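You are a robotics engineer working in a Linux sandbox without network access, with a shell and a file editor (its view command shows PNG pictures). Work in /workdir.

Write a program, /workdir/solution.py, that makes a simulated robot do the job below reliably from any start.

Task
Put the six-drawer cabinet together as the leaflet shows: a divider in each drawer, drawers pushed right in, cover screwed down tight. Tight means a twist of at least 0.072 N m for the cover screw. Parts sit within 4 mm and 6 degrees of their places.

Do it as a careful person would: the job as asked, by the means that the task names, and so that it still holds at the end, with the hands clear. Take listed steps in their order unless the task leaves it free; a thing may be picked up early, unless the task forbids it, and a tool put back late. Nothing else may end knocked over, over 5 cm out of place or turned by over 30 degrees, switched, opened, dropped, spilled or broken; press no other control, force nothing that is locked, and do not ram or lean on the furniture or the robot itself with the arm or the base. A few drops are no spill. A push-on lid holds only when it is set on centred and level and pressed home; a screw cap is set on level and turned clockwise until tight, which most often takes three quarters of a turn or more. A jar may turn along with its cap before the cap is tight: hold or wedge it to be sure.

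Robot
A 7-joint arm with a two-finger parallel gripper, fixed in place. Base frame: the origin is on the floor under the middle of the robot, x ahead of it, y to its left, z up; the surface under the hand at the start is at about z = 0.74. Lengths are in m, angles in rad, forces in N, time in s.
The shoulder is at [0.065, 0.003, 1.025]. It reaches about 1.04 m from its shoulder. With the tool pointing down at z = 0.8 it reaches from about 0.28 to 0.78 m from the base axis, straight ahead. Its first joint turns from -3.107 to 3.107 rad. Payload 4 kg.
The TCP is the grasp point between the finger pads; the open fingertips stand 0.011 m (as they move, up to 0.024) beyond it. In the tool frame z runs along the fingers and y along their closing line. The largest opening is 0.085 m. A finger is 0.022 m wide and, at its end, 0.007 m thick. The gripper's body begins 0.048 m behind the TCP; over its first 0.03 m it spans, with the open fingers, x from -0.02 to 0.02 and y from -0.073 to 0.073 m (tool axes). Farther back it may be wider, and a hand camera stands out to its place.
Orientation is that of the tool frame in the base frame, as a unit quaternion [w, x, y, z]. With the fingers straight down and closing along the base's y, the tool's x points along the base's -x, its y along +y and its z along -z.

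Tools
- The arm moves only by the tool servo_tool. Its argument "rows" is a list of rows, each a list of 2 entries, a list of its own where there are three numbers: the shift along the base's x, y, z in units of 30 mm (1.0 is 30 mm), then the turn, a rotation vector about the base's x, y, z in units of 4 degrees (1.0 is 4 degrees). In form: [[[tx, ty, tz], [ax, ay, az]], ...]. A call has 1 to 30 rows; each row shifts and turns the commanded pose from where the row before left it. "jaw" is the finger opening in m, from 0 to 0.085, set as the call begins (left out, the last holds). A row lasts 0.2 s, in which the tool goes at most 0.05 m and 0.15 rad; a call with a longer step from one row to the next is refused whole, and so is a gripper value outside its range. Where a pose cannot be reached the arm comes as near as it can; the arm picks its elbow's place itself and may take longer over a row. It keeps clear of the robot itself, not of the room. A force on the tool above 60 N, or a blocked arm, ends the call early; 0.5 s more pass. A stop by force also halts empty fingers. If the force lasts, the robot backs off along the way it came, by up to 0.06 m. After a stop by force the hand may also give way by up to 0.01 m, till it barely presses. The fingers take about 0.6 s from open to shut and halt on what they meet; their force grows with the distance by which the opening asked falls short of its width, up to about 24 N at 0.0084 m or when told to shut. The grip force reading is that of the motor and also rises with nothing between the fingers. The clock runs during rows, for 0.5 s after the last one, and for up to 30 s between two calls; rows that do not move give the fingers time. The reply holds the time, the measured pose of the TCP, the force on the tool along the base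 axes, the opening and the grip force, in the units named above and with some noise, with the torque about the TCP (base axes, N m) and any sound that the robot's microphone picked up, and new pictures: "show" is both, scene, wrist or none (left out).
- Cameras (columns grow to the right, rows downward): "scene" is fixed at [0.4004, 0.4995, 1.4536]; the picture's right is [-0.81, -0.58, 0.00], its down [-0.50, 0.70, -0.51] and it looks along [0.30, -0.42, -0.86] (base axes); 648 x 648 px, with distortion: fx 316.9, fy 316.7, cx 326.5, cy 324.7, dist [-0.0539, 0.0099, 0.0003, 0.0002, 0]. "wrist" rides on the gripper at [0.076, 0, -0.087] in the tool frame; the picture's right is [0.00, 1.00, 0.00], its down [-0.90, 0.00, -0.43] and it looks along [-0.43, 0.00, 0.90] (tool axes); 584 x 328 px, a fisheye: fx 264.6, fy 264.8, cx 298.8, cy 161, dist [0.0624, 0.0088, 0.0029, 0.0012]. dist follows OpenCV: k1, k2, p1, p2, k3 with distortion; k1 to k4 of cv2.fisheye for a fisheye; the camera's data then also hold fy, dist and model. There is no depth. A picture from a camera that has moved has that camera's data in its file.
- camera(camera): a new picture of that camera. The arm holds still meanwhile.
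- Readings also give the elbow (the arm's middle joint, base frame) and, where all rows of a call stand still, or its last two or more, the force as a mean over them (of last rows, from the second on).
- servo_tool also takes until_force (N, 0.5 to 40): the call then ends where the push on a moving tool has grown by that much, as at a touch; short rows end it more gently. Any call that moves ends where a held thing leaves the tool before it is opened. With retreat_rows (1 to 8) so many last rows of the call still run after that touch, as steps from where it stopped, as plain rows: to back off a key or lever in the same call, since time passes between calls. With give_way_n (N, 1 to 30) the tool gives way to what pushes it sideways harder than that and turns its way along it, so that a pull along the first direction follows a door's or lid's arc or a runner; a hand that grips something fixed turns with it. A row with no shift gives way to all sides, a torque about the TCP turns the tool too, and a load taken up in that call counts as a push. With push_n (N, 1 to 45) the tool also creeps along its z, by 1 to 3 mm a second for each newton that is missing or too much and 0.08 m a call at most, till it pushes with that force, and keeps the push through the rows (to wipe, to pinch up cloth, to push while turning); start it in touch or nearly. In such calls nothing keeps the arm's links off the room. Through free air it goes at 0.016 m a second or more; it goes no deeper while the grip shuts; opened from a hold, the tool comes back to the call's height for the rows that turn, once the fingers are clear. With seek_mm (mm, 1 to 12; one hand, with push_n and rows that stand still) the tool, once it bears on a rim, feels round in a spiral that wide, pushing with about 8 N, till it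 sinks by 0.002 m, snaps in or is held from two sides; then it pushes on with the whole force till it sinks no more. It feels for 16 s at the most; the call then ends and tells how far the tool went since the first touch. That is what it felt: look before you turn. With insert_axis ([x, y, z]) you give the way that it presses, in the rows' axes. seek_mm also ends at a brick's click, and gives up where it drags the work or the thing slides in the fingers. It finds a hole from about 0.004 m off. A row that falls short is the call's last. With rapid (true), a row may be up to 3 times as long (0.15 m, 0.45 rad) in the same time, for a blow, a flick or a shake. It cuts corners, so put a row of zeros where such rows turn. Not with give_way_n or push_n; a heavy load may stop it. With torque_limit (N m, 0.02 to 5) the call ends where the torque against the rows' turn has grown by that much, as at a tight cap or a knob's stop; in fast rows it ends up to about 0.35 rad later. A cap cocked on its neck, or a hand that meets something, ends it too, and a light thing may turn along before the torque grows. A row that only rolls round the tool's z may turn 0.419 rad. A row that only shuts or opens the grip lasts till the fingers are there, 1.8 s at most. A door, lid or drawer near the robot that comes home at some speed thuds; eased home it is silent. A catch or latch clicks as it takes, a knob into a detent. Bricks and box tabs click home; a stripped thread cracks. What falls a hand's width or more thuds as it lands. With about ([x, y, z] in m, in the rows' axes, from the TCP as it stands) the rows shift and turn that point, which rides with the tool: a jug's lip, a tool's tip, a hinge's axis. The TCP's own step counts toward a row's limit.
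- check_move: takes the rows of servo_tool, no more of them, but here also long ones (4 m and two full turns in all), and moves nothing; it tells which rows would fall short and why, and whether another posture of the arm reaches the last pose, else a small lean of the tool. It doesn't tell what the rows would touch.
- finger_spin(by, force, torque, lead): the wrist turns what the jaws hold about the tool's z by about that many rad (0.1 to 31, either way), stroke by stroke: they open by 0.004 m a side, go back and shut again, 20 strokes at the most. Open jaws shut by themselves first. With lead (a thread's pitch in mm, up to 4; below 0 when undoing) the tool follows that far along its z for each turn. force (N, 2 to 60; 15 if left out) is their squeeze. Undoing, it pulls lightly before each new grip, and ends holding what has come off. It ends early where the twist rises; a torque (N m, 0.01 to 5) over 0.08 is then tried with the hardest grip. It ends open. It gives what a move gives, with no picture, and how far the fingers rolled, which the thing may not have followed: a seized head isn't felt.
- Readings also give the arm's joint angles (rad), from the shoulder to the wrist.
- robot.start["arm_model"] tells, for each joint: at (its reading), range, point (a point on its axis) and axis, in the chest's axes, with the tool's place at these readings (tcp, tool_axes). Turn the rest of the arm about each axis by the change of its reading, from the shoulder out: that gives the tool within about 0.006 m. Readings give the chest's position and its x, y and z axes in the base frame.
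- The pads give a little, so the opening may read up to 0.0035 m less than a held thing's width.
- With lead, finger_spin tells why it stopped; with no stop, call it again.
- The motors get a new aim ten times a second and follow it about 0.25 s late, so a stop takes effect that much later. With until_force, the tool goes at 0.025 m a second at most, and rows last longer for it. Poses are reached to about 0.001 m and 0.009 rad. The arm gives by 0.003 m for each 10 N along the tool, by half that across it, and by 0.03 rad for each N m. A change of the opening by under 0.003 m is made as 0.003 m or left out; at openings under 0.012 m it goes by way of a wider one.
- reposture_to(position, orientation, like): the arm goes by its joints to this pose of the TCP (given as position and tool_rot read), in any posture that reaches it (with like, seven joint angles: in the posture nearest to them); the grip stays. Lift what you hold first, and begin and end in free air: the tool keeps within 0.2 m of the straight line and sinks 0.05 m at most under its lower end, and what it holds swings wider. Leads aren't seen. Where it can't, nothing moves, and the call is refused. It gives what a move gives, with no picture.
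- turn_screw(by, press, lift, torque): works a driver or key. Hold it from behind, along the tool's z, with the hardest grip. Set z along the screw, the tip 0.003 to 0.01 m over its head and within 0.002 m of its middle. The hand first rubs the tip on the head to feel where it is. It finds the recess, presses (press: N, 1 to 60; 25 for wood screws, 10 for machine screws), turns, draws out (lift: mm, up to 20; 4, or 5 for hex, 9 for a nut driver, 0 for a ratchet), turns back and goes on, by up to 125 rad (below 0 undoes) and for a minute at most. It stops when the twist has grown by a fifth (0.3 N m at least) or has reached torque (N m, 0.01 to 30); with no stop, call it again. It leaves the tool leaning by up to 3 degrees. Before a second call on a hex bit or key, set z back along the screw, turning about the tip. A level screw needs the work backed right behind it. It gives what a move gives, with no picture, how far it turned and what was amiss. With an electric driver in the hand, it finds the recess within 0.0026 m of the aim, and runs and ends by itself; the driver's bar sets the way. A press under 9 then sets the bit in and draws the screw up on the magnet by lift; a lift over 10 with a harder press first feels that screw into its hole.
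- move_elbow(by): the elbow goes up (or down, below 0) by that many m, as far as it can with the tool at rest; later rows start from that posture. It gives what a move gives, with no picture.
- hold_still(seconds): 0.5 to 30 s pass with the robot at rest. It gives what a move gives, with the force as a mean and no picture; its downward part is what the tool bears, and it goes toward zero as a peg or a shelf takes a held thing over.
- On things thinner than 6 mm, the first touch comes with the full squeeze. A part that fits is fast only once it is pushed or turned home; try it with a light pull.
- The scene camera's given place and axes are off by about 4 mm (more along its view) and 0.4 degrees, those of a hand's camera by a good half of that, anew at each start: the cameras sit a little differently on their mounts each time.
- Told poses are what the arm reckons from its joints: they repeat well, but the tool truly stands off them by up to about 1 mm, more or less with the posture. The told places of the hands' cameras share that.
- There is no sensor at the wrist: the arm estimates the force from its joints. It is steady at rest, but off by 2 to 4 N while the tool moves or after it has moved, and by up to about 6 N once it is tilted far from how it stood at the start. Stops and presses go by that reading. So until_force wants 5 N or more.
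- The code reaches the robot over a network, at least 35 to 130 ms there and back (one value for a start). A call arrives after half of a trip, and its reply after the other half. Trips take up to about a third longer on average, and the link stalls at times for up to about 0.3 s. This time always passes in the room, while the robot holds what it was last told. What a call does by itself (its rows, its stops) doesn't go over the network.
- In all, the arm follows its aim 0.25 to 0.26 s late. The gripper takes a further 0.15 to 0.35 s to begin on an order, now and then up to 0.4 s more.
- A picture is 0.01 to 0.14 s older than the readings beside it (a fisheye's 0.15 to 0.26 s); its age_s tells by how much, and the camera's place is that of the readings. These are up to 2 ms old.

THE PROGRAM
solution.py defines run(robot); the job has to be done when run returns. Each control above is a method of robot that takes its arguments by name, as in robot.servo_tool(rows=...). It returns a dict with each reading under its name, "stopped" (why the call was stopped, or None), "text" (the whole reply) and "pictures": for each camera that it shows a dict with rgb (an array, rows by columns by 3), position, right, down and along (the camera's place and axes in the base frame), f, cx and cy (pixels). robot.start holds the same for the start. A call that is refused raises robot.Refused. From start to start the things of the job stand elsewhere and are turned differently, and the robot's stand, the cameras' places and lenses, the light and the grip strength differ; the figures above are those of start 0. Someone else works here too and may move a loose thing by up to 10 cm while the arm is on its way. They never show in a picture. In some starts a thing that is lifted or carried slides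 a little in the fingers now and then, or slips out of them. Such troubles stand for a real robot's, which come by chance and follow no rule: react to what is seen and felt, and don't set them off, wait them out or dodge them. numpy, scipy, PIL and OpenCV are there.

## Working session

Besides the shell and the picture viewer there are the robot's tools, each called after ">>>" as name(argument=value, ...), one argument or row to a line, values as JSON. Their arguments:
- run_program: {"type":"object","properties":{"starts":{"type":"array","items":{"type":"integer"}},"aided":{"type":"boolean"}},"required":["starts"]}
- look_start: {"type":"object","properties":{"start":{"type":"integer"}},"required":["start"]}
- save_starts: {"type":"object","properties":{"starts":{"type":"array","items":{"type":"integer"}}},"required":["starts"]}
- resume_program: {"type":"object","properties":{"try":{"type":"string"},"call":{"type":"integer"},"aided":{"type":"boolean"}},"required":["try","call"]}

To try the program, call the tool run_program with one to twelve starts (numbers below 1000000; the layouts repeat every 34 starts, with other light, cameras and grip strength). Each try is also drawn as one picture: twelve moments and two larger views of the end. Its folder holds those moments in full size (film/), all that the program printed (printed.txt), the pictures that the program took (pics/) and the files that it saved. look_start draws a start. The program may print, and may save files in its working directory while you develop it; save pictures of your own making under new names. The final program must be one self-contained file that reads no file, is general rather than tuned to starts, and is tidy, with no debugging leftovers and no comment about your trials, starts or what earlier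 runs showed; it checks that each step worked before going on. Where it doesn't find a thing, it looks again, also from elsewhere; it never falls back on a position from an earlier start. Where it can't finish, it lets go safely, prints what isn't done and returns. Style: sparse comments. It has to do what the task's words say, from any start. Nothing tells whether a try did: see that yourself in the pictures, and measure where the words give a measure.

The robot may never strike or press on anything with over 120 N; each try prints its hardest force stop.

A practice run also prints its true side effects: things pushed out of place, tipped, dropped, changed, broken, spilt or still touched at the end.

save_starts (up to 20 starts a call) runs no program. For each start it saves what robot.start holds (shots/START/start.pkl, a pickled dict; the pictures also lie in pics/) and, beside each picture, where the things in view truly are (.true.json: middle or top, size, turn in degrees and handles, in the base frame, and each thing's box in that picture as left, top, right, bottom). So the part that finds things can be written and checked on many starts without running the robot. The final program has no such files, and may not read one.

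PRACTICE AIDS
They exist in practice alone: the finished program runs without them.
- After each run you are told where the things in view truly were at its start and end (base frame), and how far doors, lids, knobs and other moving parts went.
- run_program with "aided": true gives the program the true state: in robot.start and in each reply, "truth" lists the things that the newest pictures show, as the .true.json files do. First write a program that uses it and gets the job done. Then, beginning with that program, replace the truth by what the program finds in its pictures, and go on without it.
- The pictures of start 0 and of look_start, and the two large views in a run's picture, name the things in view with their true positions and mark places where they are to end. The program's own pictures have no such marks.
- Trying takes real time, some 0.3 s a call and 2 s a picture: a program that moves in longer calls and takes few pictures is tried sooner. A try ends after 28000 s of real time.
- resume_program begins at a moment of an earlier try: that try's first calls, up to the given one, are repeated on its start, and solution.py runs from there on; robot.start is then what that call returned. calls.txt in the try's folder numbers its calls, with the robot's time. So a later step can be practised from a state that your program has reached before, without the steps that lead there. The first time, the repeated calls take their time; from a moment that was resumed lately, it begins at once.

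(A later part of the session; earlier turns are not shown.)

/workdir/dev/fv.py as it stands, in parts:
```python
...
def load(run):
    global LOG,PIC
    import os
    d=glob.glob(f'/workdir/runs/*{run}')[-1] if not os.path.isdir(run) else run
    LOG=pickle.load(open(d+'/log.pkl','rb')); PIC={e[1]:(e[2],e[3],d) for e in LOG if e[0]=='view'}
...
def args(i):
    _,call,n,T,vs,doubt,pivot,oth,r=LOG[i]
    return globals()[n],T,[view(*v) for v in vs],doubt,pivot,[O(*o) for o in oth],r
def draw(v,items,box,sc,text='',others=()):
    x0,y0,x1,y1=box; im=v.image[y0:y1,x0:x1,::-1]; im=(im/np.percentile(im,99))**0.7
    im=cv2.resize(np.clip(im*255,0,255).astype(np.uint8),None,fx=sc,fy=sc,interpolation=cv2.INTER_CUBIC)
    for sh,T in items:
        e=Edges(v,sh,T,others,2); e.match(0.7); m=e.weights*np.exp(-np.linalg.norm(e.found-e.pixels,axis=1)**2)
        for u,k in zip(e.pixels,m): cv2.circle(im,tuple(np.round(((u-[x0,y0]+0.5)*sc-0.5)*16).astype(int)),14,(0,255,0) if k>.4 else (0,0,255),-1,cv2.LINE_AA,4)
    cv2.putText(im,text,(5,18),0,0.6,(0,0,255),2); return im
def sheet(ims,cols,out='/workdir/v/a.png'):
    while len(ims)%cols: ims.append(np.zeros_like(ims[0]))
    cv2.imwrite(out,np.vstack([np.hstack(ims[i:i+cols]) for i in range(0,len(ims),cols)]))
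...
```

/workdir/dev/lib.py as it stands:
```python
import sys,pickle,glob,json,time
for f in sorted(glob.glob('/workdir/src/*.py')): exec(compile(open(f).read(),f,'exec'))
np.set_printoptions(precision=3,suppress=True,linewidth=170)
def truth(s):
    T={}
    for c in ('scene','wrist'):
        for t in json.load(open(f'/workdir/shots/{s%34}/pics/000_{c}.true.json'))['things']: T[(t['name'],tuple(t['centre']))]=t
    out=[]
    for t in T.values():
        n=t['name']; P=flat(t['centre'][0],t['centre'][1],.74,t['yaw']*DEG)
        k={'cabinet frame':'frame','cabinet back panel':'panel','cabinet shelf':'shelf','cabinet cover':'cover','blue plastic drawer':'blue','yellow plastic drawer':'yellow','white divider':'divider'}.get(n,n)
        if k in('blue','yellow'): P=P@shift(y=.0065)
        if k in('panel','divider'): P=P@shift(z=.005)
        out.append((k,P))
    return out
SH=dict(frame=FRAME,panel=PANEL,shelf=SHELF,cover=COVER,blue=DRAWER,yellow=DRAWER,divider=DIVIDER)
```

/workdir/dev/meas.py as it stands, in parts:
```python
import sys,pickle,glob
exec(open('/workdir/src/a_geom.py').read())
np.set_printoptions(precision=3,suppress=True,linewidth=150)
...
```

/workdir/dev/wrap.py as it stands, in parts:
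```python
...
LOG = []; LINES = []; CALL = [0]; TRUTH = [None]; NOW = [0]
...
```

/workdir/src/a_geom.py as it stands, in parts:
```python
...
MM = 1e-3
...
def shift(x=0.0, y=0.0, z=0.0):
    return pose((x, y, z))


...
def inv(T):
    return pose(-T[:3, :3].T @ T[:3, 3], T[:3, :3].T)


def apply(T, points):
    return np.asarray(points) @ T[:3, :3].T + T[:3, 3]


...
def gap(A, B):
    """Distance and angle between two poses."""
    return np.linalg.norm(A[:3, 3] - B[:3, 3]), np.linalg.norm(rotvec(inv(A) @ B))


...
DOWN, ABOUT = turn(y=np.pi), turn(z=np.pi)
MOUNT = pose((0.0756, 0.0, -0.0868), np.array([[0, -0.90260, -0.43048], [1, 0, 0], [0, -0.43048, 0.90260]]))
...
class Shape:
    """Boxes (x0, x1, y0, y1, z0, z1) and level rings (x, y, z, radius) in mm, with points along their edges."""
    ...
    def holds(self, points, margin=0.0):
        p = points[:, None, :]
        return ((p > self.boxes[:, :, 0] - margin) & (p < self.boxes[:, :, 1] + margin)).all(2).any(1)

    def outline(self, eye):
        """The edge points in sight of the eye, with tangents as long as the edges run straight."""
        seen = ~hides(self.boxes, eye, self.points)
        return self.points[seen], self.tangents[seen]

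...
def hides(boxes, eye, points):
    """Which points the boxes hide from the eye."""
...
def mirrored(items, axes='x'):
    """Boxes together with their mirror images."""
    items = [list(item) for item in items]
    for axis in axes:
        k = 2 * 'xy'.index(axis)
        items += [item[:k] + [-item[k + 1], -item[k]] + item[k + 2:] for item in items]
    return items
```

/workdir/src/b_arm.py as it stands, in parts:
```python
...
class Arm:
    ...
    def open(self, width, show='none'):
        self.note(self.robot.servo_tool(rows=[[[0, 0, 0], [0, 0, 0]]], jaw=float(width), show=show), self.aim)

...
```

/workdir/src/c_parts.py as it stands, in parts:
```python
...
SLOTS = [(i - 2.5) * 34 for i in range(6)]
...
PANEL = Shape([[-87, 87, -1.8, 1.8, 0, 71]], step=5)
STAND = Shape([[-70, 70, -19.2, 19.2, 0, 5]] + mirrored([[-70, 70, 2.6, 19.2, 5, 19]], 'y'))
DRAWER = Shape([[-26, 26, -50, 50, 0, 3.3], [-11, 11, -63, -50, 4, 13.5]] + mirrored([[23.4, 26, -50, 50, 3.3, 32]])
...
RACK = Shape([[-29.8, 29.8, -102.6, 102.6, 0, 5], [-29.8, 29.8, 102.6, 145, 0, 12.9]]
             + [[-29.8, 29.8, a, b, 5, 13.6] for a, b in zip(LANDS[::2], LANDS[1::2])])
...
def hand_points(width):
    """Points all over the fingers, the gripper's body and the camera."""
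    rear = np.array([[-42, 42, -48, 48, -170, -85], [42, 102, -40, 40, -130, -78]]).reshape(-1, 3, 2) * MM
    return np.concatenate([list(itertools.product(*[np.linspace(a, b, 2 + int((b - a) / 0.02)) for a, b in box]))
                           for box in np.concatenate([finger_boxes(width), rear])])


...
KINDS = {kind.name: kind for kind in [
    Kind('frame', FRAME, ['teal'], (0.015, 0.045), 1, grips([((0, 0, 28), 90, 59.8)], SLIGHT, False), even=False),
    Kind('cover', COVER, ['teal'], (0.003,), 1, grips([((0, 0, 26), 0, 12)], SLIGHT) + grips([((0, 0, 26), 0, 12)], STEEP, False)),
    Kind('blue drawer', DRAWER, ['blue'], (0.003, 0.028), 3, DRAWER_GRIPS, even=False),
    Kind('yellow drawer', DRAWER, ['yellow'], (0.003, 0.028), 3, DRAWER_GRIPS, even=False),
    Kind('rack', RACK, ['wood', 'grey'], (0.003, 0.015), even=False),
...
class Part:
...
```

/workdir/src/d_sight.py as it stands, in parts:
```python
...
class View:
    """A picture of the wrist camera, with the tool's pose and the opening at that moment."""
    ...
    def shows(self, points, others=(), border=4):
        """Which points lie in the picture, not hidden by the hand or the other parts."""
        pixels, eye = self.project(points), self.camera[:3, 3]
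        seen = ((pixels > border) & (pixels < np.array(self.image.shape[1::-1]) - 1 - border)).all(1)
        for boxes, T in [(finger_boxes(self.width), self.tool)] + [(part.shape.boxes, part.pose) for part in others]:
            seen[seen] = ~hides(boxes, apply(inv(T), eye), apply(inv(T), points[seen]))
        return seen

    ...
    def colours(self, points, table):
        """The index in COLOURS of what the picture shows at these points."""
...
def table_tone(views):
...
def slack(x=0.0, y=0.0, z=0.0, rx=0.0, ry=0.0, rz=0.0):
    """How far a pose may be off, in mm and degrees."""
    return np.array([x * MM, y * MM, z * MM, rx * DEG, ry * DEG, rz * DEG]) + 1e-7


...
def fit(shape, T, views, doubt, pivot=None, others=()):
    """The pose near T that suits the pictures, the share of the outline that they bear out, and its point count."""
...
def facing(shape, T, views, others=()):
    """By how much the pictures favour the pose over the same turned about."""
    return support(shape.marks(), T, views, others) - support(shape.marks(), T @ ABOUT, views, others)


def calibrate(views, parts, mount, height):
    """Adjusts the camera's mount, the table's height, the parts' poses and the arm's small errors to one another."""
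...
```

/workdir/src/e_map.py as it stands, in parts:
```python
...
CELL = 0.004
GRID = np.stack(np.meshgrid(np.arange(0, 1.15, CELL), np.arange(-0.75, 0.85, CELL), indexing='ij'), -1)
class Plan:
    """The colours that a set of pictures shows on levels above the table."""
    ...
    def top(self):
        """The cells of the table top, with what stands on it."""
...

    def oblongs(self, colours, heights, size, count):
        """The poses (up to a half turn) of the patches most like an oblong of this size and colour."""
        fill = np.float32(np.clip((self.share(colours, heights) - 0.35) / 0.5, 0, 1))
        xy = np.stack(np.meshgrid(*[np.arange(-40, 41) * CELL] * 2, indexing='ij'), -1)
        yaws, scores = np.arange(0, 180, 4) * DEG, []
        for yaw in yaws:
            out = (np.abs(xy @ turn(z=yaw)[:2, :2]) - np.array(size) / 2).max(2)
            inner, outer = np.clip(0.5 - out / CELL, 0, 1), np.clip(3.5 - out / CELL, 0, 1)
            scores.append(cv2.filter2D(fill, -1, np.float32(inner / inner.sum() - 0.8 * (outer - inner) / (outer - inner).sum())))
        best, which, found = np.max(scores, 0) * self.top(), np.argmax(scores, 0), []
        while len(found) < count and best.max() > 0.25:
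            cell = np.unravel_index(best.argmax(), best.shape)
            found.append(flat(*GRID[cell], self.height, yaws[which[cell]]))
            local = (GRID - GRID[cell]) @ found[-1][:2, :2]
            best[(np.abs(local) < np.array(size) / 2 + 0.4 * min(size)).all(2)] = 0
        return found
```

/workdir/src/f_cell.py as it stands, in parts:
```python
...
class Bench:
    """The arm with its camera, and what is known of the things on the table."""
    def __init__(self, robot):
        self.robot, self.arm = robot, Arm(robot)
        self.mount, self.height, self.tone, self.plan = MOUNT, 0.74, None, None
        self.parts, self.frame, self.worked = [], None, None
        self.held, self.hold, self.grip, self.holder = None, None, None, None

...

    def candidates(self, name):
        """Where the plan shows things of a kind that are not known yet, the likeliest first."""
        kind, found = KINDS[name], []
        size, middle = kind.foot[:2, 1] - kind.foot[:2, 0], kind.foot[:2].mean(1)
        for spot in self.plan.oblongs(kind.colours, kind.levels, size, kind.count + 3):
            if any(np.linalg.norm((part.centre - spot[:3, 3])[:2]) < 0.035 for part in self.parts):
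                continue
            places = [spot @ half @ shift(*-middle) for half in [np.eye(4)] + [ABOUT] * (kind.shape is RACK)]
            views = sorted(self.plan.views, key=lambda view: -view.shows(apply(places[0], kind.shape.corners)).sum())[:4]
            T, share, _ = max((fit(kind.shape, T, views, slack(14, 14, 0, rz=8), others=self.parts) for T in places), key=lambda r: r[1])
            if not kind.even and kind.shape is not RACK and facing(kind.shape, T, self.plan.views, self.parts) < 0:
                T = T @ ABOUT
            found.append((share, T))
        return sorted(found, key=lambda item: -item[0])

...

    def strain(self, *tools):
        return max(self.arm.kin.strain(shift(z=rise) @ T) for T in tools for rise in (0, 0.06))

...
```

View /workdir/v/a.png

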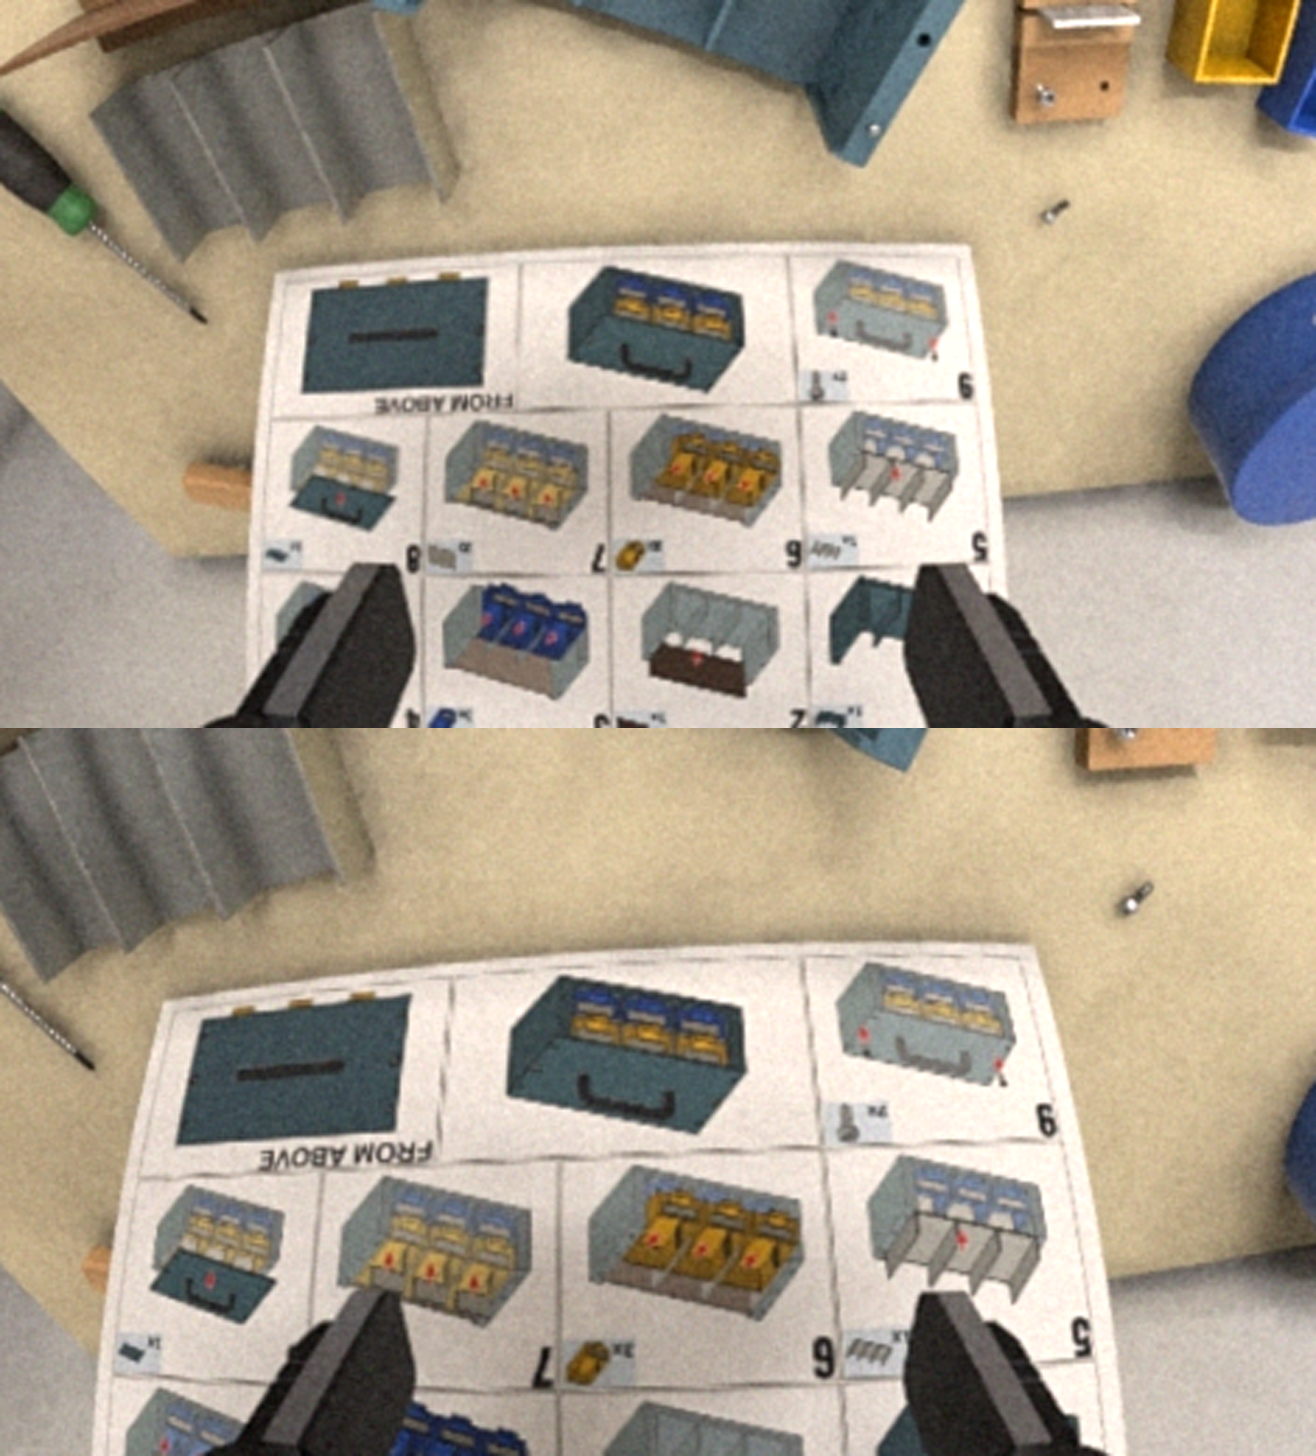

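```bash
cd /workdir; cat > dev/q3.py <<'E'
exec(open('/workdir/dev/fv.py').read())
A=[]
load('009_start0'); A.append(args(49)); load('008_start2'); A.append(args(51))
load('007_start2'); A+= [args(i) for i,e in enumerate(LOG) if e[0]=='fit' and e[2]=='STAND'][:1]
def mk(L,W,H,g): return Shape([[-L,L,-W,W,0,5]]+mirrored([[-L,L,g,W,5,H]],'y'))
p=np.array([70,19.2,19,2.6])
def sc(p): return np.mean([fit(mk(*p),a[6][0],a[2],slack(3,3,.3,rz=2),None,a[5])[1] for a in A])
best=sc(p); print(best)
for st in (2,1,.5):
    for k in range(4):
        for d in (-st,st):
            while True:
                q=p.copy(); q[k]+=d; s=sc(q)
                if s>best+.003: best,p=s,q
                else: break
print(p,best)
sheet([draw(a[2][0],[(mk(*p),fit(mk(*p),a[6][0],a[2],slack(3,3,.3,rz=2),None,a[5])[0])],(170,30,420,300),2.4,'',a[5]) for a in A[:2]],2)
E
python dev/q3.py
```

```text
0.630691605661243
[69.5 19.7 20.   2.1] 0.6969510195516598
```

View /workdir/v/a.png

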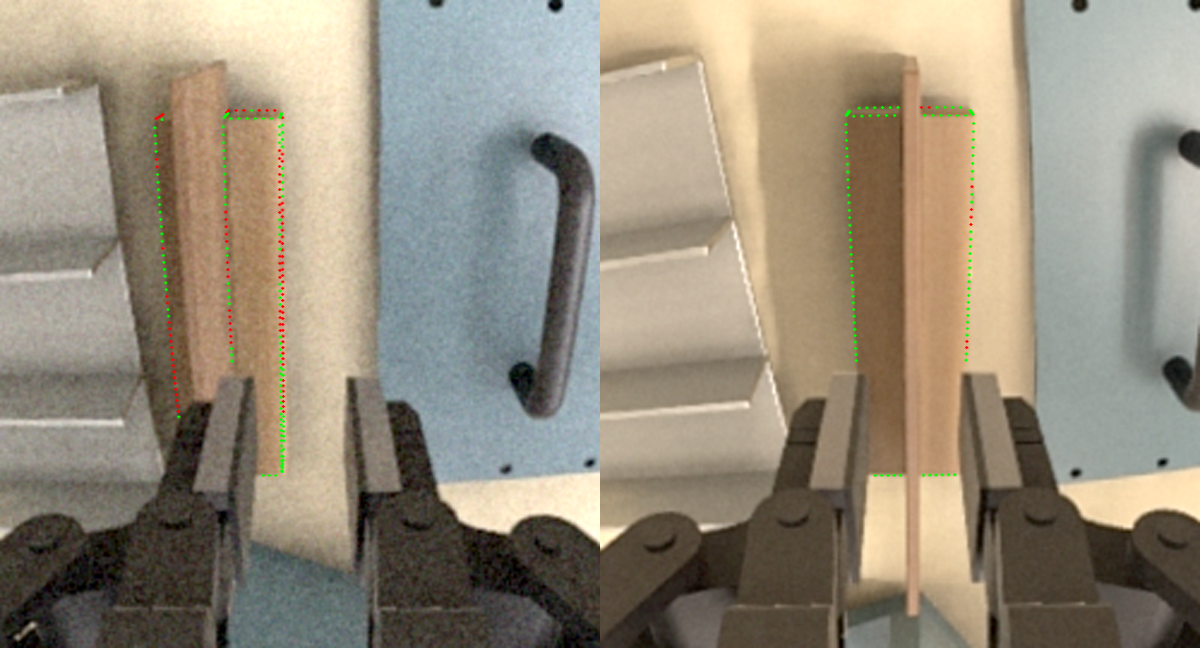

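```bash
cd /workdir; python - <<'E'
p='src/c_parts.py'; s=open(p).read()
s=s.replace("STAND = Shape([[-70, 70, -19.2, 19.2, 0, 5]] + mirrored([[-70, 70, 2.6, 19.2, 5, 19]], 'y'))","STAND = Shape([[-70, 70, -19.8, 19.8, 0, 5]] + mirrored([[-70, 70, 2.2, 19.8, 5, 20]], 'y'))")
open(p,'w').write(s)
p='src/e_map.py'; s=open(p).read()
s=s.replace('''    def oblongs(''','''    def clutter(self, parts):
        """Points over the table that no picture sees past, to the table or to one of the parts."""
        cells = GRID[::2, ::2][self.top()[::2, ::2]]
        points = np.concatenate([np.c_[cells, np.full(len(cells), self.height + z)] for z in np.arange(0.012, 0.2, 0.012)])
        sights = np.zeros(len(points))
        for view in self.views:
            shown = view.shows(points)
            past = shown & (view.colours(points, self.table) == 0)
            for part in parts:
                box, eye = np.c_[part.shape.low - 0.005, part.shape.high + 0.005], view.camera[:3, 3]
                ray = np.flatnonzero(shown & ~past)
                past[ray] = hides(box[None], apply(inv(part.pose), eye), apply(inv(part.pose), 9 * points[ray] - 8 * eye))
            points, sights = points[~past], (sights + shown)[~past]
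        return cKDTree(points[sights > 1])

    def oblongs(''')
open(p,'w').write(s)
p='src/f_cell.py'; s=open(p).read()
a=s.index('    def candidates'); b=s.index('    def strain')
s=s[:a]+'''    def spot(self, shape, T, doubt, others):
        """Fits a standing shape to the pictures of the plan that show most of it."""
        corners = apply(T, shape.corners)
        views = sorted(self.plan.views, key=lambda view: (-view.shows(corners, others).sum(), gap(view.camera, T)[0]))
        return fit(shape, T, views[:4], doubt, others=others)[:2]

    def candidates(self, kind, colours):
        """Where the plan shows things of a kind that are not known yet, the likeliest first."""
        size, middle, found = kind.foot[:2, 1] - kind.foot[:2, 0], kind.foot[:2].mean(1), []
        for place in self.plan.oblongs(colours, kind.levels, size, kind.count + 3):
            if any(part.shape.covers(apply(inv(part.pose), place[None, :3, 3]))[0] for part in self.parts):
                continue
            T, share = None, 0
            for along, half in itertools.product((0, -0.022, 0.022), [np.eye(4)] + [ABOUT] * (kind.shape is RACK)):
                if share < 0.5 or not along:
                    guess = place @ half @ shift(*np.eye(2)[size.argmax()] * along - middle)
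                    T, share = max((T, share), self.spot(kind.shape, guess, slack(14, 14, 0, rz=8), self.parts), key=lambda r: r[1])
            if share > 0.2 and not kind.even and facing(kind.shape, T, self.plan.views, self.parts) < 0 and kind.shape is not RACK:
                T = T @ ABOUT
            found.append((share, T))
        return sorted(found, key=lambda item: -item[0])

    def clash(self, T, width, part):
        """How much the hand at this pose would run into known parts or into space not seen to be free."""
        points = apply(T, hand_points(width))
        hits = points[:, 2] < self.height + MM
        for other in self.parts:
            hits |= other.shape.holds(apply(inv(other.pose), points), 0 if other is part else 3 * MM)
        unknown = self.clutter.query(points, distance_upper_bound=0.012)[0] < 1
        return 3 * hits.any() + 0.2 * hits.sum() + 0.7 * unknown.any() + 0.05 * unknown.sum()

'''+s[b:]
s=s.replace("self.mount, self.height, self.tone, self.plan = MOUNT, 0.74, None, None","self.mount, self.height, self.tone, self.plan, self.clutter = MOUNT, 0.74, None, None, None")
open(p,'w').write(s)
p='src/a_geom.py'; s=open(p).read()
s=s.replace('''    def outline(self, eye):
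        """The edge points in sight''','''    def covers(self, points, margin=0.0):
        return ((points[:, :2] > self.low[:2] - margin) & (points[:, :2] < self.high[:2] + margin)).all(1)

    def outline(self, eye):
        """The edge points in sight''')
open(p,'w').write(s)
E
cat > dev/c6.py <<'E'
exec(open('/workdir/dev/fv.py').read())
ims=[]
for run in sys.argv[1:]:
    t=time.time(); s=int(run.split('start')[1])
    if run.startswith('006'): vs=[View(p,r['width'],MOUNT) for n,p,r in pickle.load(open(f'runs/{run}/views.pkl','rb'))]
    else: load(run); vs=[view(c) for c in sorted(PIC)[:10]]
    B=Bench.__new__(Bench); B.parts=[]; B.tone=table_tone(vs); B.plan=Plan(vs,.74,B.tone); o=run
    for n in ('frame','cover','blue drawer','yellow drawer','*','rack','stand','shelf'):
        if n=='*':
            m,h=calibrate(vs,B.parts,MOUNT,.74); B.plan=Plan(vs,h,B.tone); continue
        k=KINDS[n]; c=B.candidates(k,k.colours); o+=' '+n[:5]+':'+','.join('%.0f'%(q[0]*100) for q in c[:k.count+1])
        for sh,T in c[:k.count]:
            P=Part(n,T); B.parts.append(P)
            if n=='stand': B.parts.append(Part('back panel',T@shift(z=.005),P))
            if n=='rack': B.parts+=[Part('divider',T@shift(0,y*MM,.005),P) for y in SLOTS]
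    t1=time.time(); C=B.plan.clutter(B.parts); print(o,round(t1-t),round(time.time()-t1,1),len(C.data))
    im=np.zeros(GRID.shape[:2]+(3,))
    for c,bgr in dict(table=(140,190,200),grey=(200,200,200),teal=(140,120,0),wood=(20,70,150),blue=(255,0,0),yellow=(0,255,255),other=(0,0,0)).items(): im+=B.plan.share([c],[.003])[...,None]*bgr
    im[~B.plan.top()]*=.5
    for p in C.data[np.argsort(C.data[:,2])]:
        i,j=np.rint((p[:2]-GRID[0,0])/CELL).astype(int); im[i,j]=(0,0,255) if p[2]<.8 else (255,0,255) if p[2]<.87 else (0,160,0)
    ims.append(cv2.resize(im[::-1,::-1][:230,20:380].astype(np.uint8),None,fx=2,fy=2,interpolation=0))
sheet(ims,2)
E
python dev/c6.py 009_start0 008_start2 006_start1 006_start3 006_start4 006_start5
```

```text
009_start0 frame:62,16 cover:77 blue :62,60,59,27 yello:65,64,64 rack:65,27 stand:39,28 shelf:51,31 17 0.6 43202
008_start2 frame:55,21 cover:65 blue :61,60,57,19 yello:68,64,62 rack:72,28 stand:64,37 shelf:53,28 17 0.5 34471
006_start1 frame:41,31 cover:59,54 blue :52,41,40,38 yello:46,46,42 rack:71,41 stand:54,53 shelf:62,34 26 0.5 24428
006_start3 frame:43,33 cover:61,49 blue :49,46,43,42 yello:56,54,46 rack:73,27 stand:55,13 shelf:74,39 22 0.4 20346
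006_start4 frame:58,28 cover:70,27 blue :61,55,54,43 yello:68,66,58 rack:75,33 stand:54,31 shelf:65,39 17 0.6 20536
006_start5 frame:36,23 cover:42,35 blue :63,53,46,26 yello:58,54,49 rack:67,29 stand:44,38 shelf:61,32 18 0.4 25258
```

View /workdir/v/a.png

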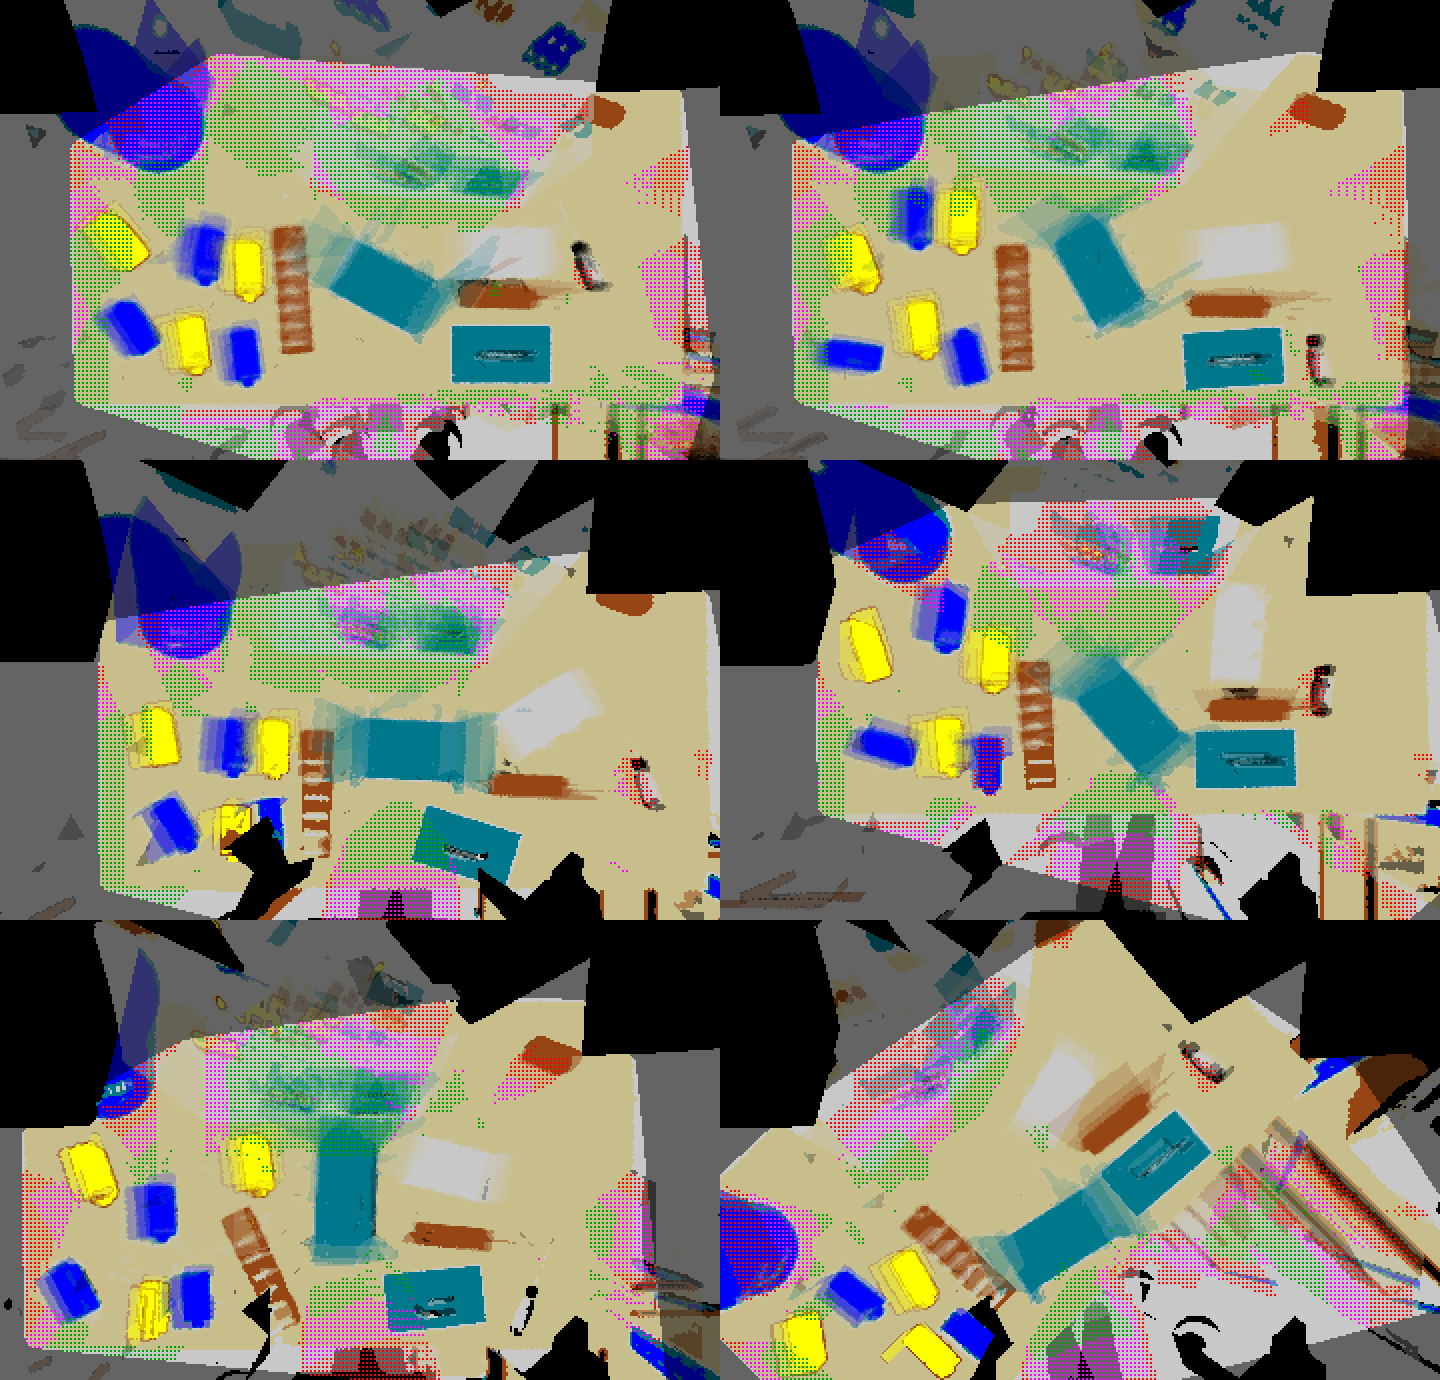

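```bash
cd /workdir; python - <<'E'
p='src/e_map.py'; s=open(p).read()
s=s.replace('''    def clutter(''','''    def bare_round(self, shape, T):
        """The share of the cells round a standing shape where the table shows."""
        cells = apply(inv(T), np.c_[GRID.reshape(-1, 2), np.full(GRID[..., 0].size, self.height)])
        return np.mean(self.share(['table'], [0]).ravel()[shape.covers(cells, 0.016) & ~shape.covers(cells, 0.006)] > 0.2)

    def clutter(''')
open(p,'w').write(s)
E
sed -i "s/'%.0f'%(q\[0\]\*100) for q/'%.0f\/%.0f'%(q[0]*100,9*B.plan.bare_round(k.shape,q[1])) for q/" dev/c6.py; python dev/c6.py 009_start0 008_start2 006_start1 006_start3 006_start4 006_start5
```

```text
009_start0 frame:62/8,16/8 cover:77/9 blue :62/7,60/9,59/9,27/8 yello:65/8,64/9,64/9 rack:65/9,27/4 stand:39/7,28/4 shelf:51/7,31/5 19 0.9 43202
008_start2 frame:55/8,21/9 cover:65/9 blue :61/8,60/9,57/8,19/3 yello:68/8,64/7,62/9 rack:72/9,28/4 stand:64/9,37/7 shelf:53/8,28/4 20 0.4 34471
006_start1 frame:41/7,31/4 cover:59/8,54/5 blue :52/7,41/8,40/8,38/7 yello:46/7,46/7,42/8 rack:71/9,41/0 stand:54/9,53/0 shelf:62/8,34/3 24 0.6 24428
006_start3 frame:43/7,33/2 cover:61/9,49/3 blue :49/6,46/8,43/9,42/8 yello:56/8,54/7,46/8 rack:73/9,27/4 stand:55/8,13/5 shelf:74/8,39/5 18 0.3 20346
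006_start4 frame:58/7,28/7 cover:70/8,27/4 blue :61/7,55/8,54/9,43/3 yello:68/7,66/8,58/9 rack:75/8,33/4 stand:54/9,31/7 shelf:65/9,39/3 21 0.4 20536
006_start5 frame:36/7,23/2 cover:42/8,35/2 blue :63/6,53/3,46/9,26/3 yello:58/7,54/8,49/9 rack:67/8,29/4 stand:44/8,38/6 shelf:61/8,32/4 18 0.6 25258
```

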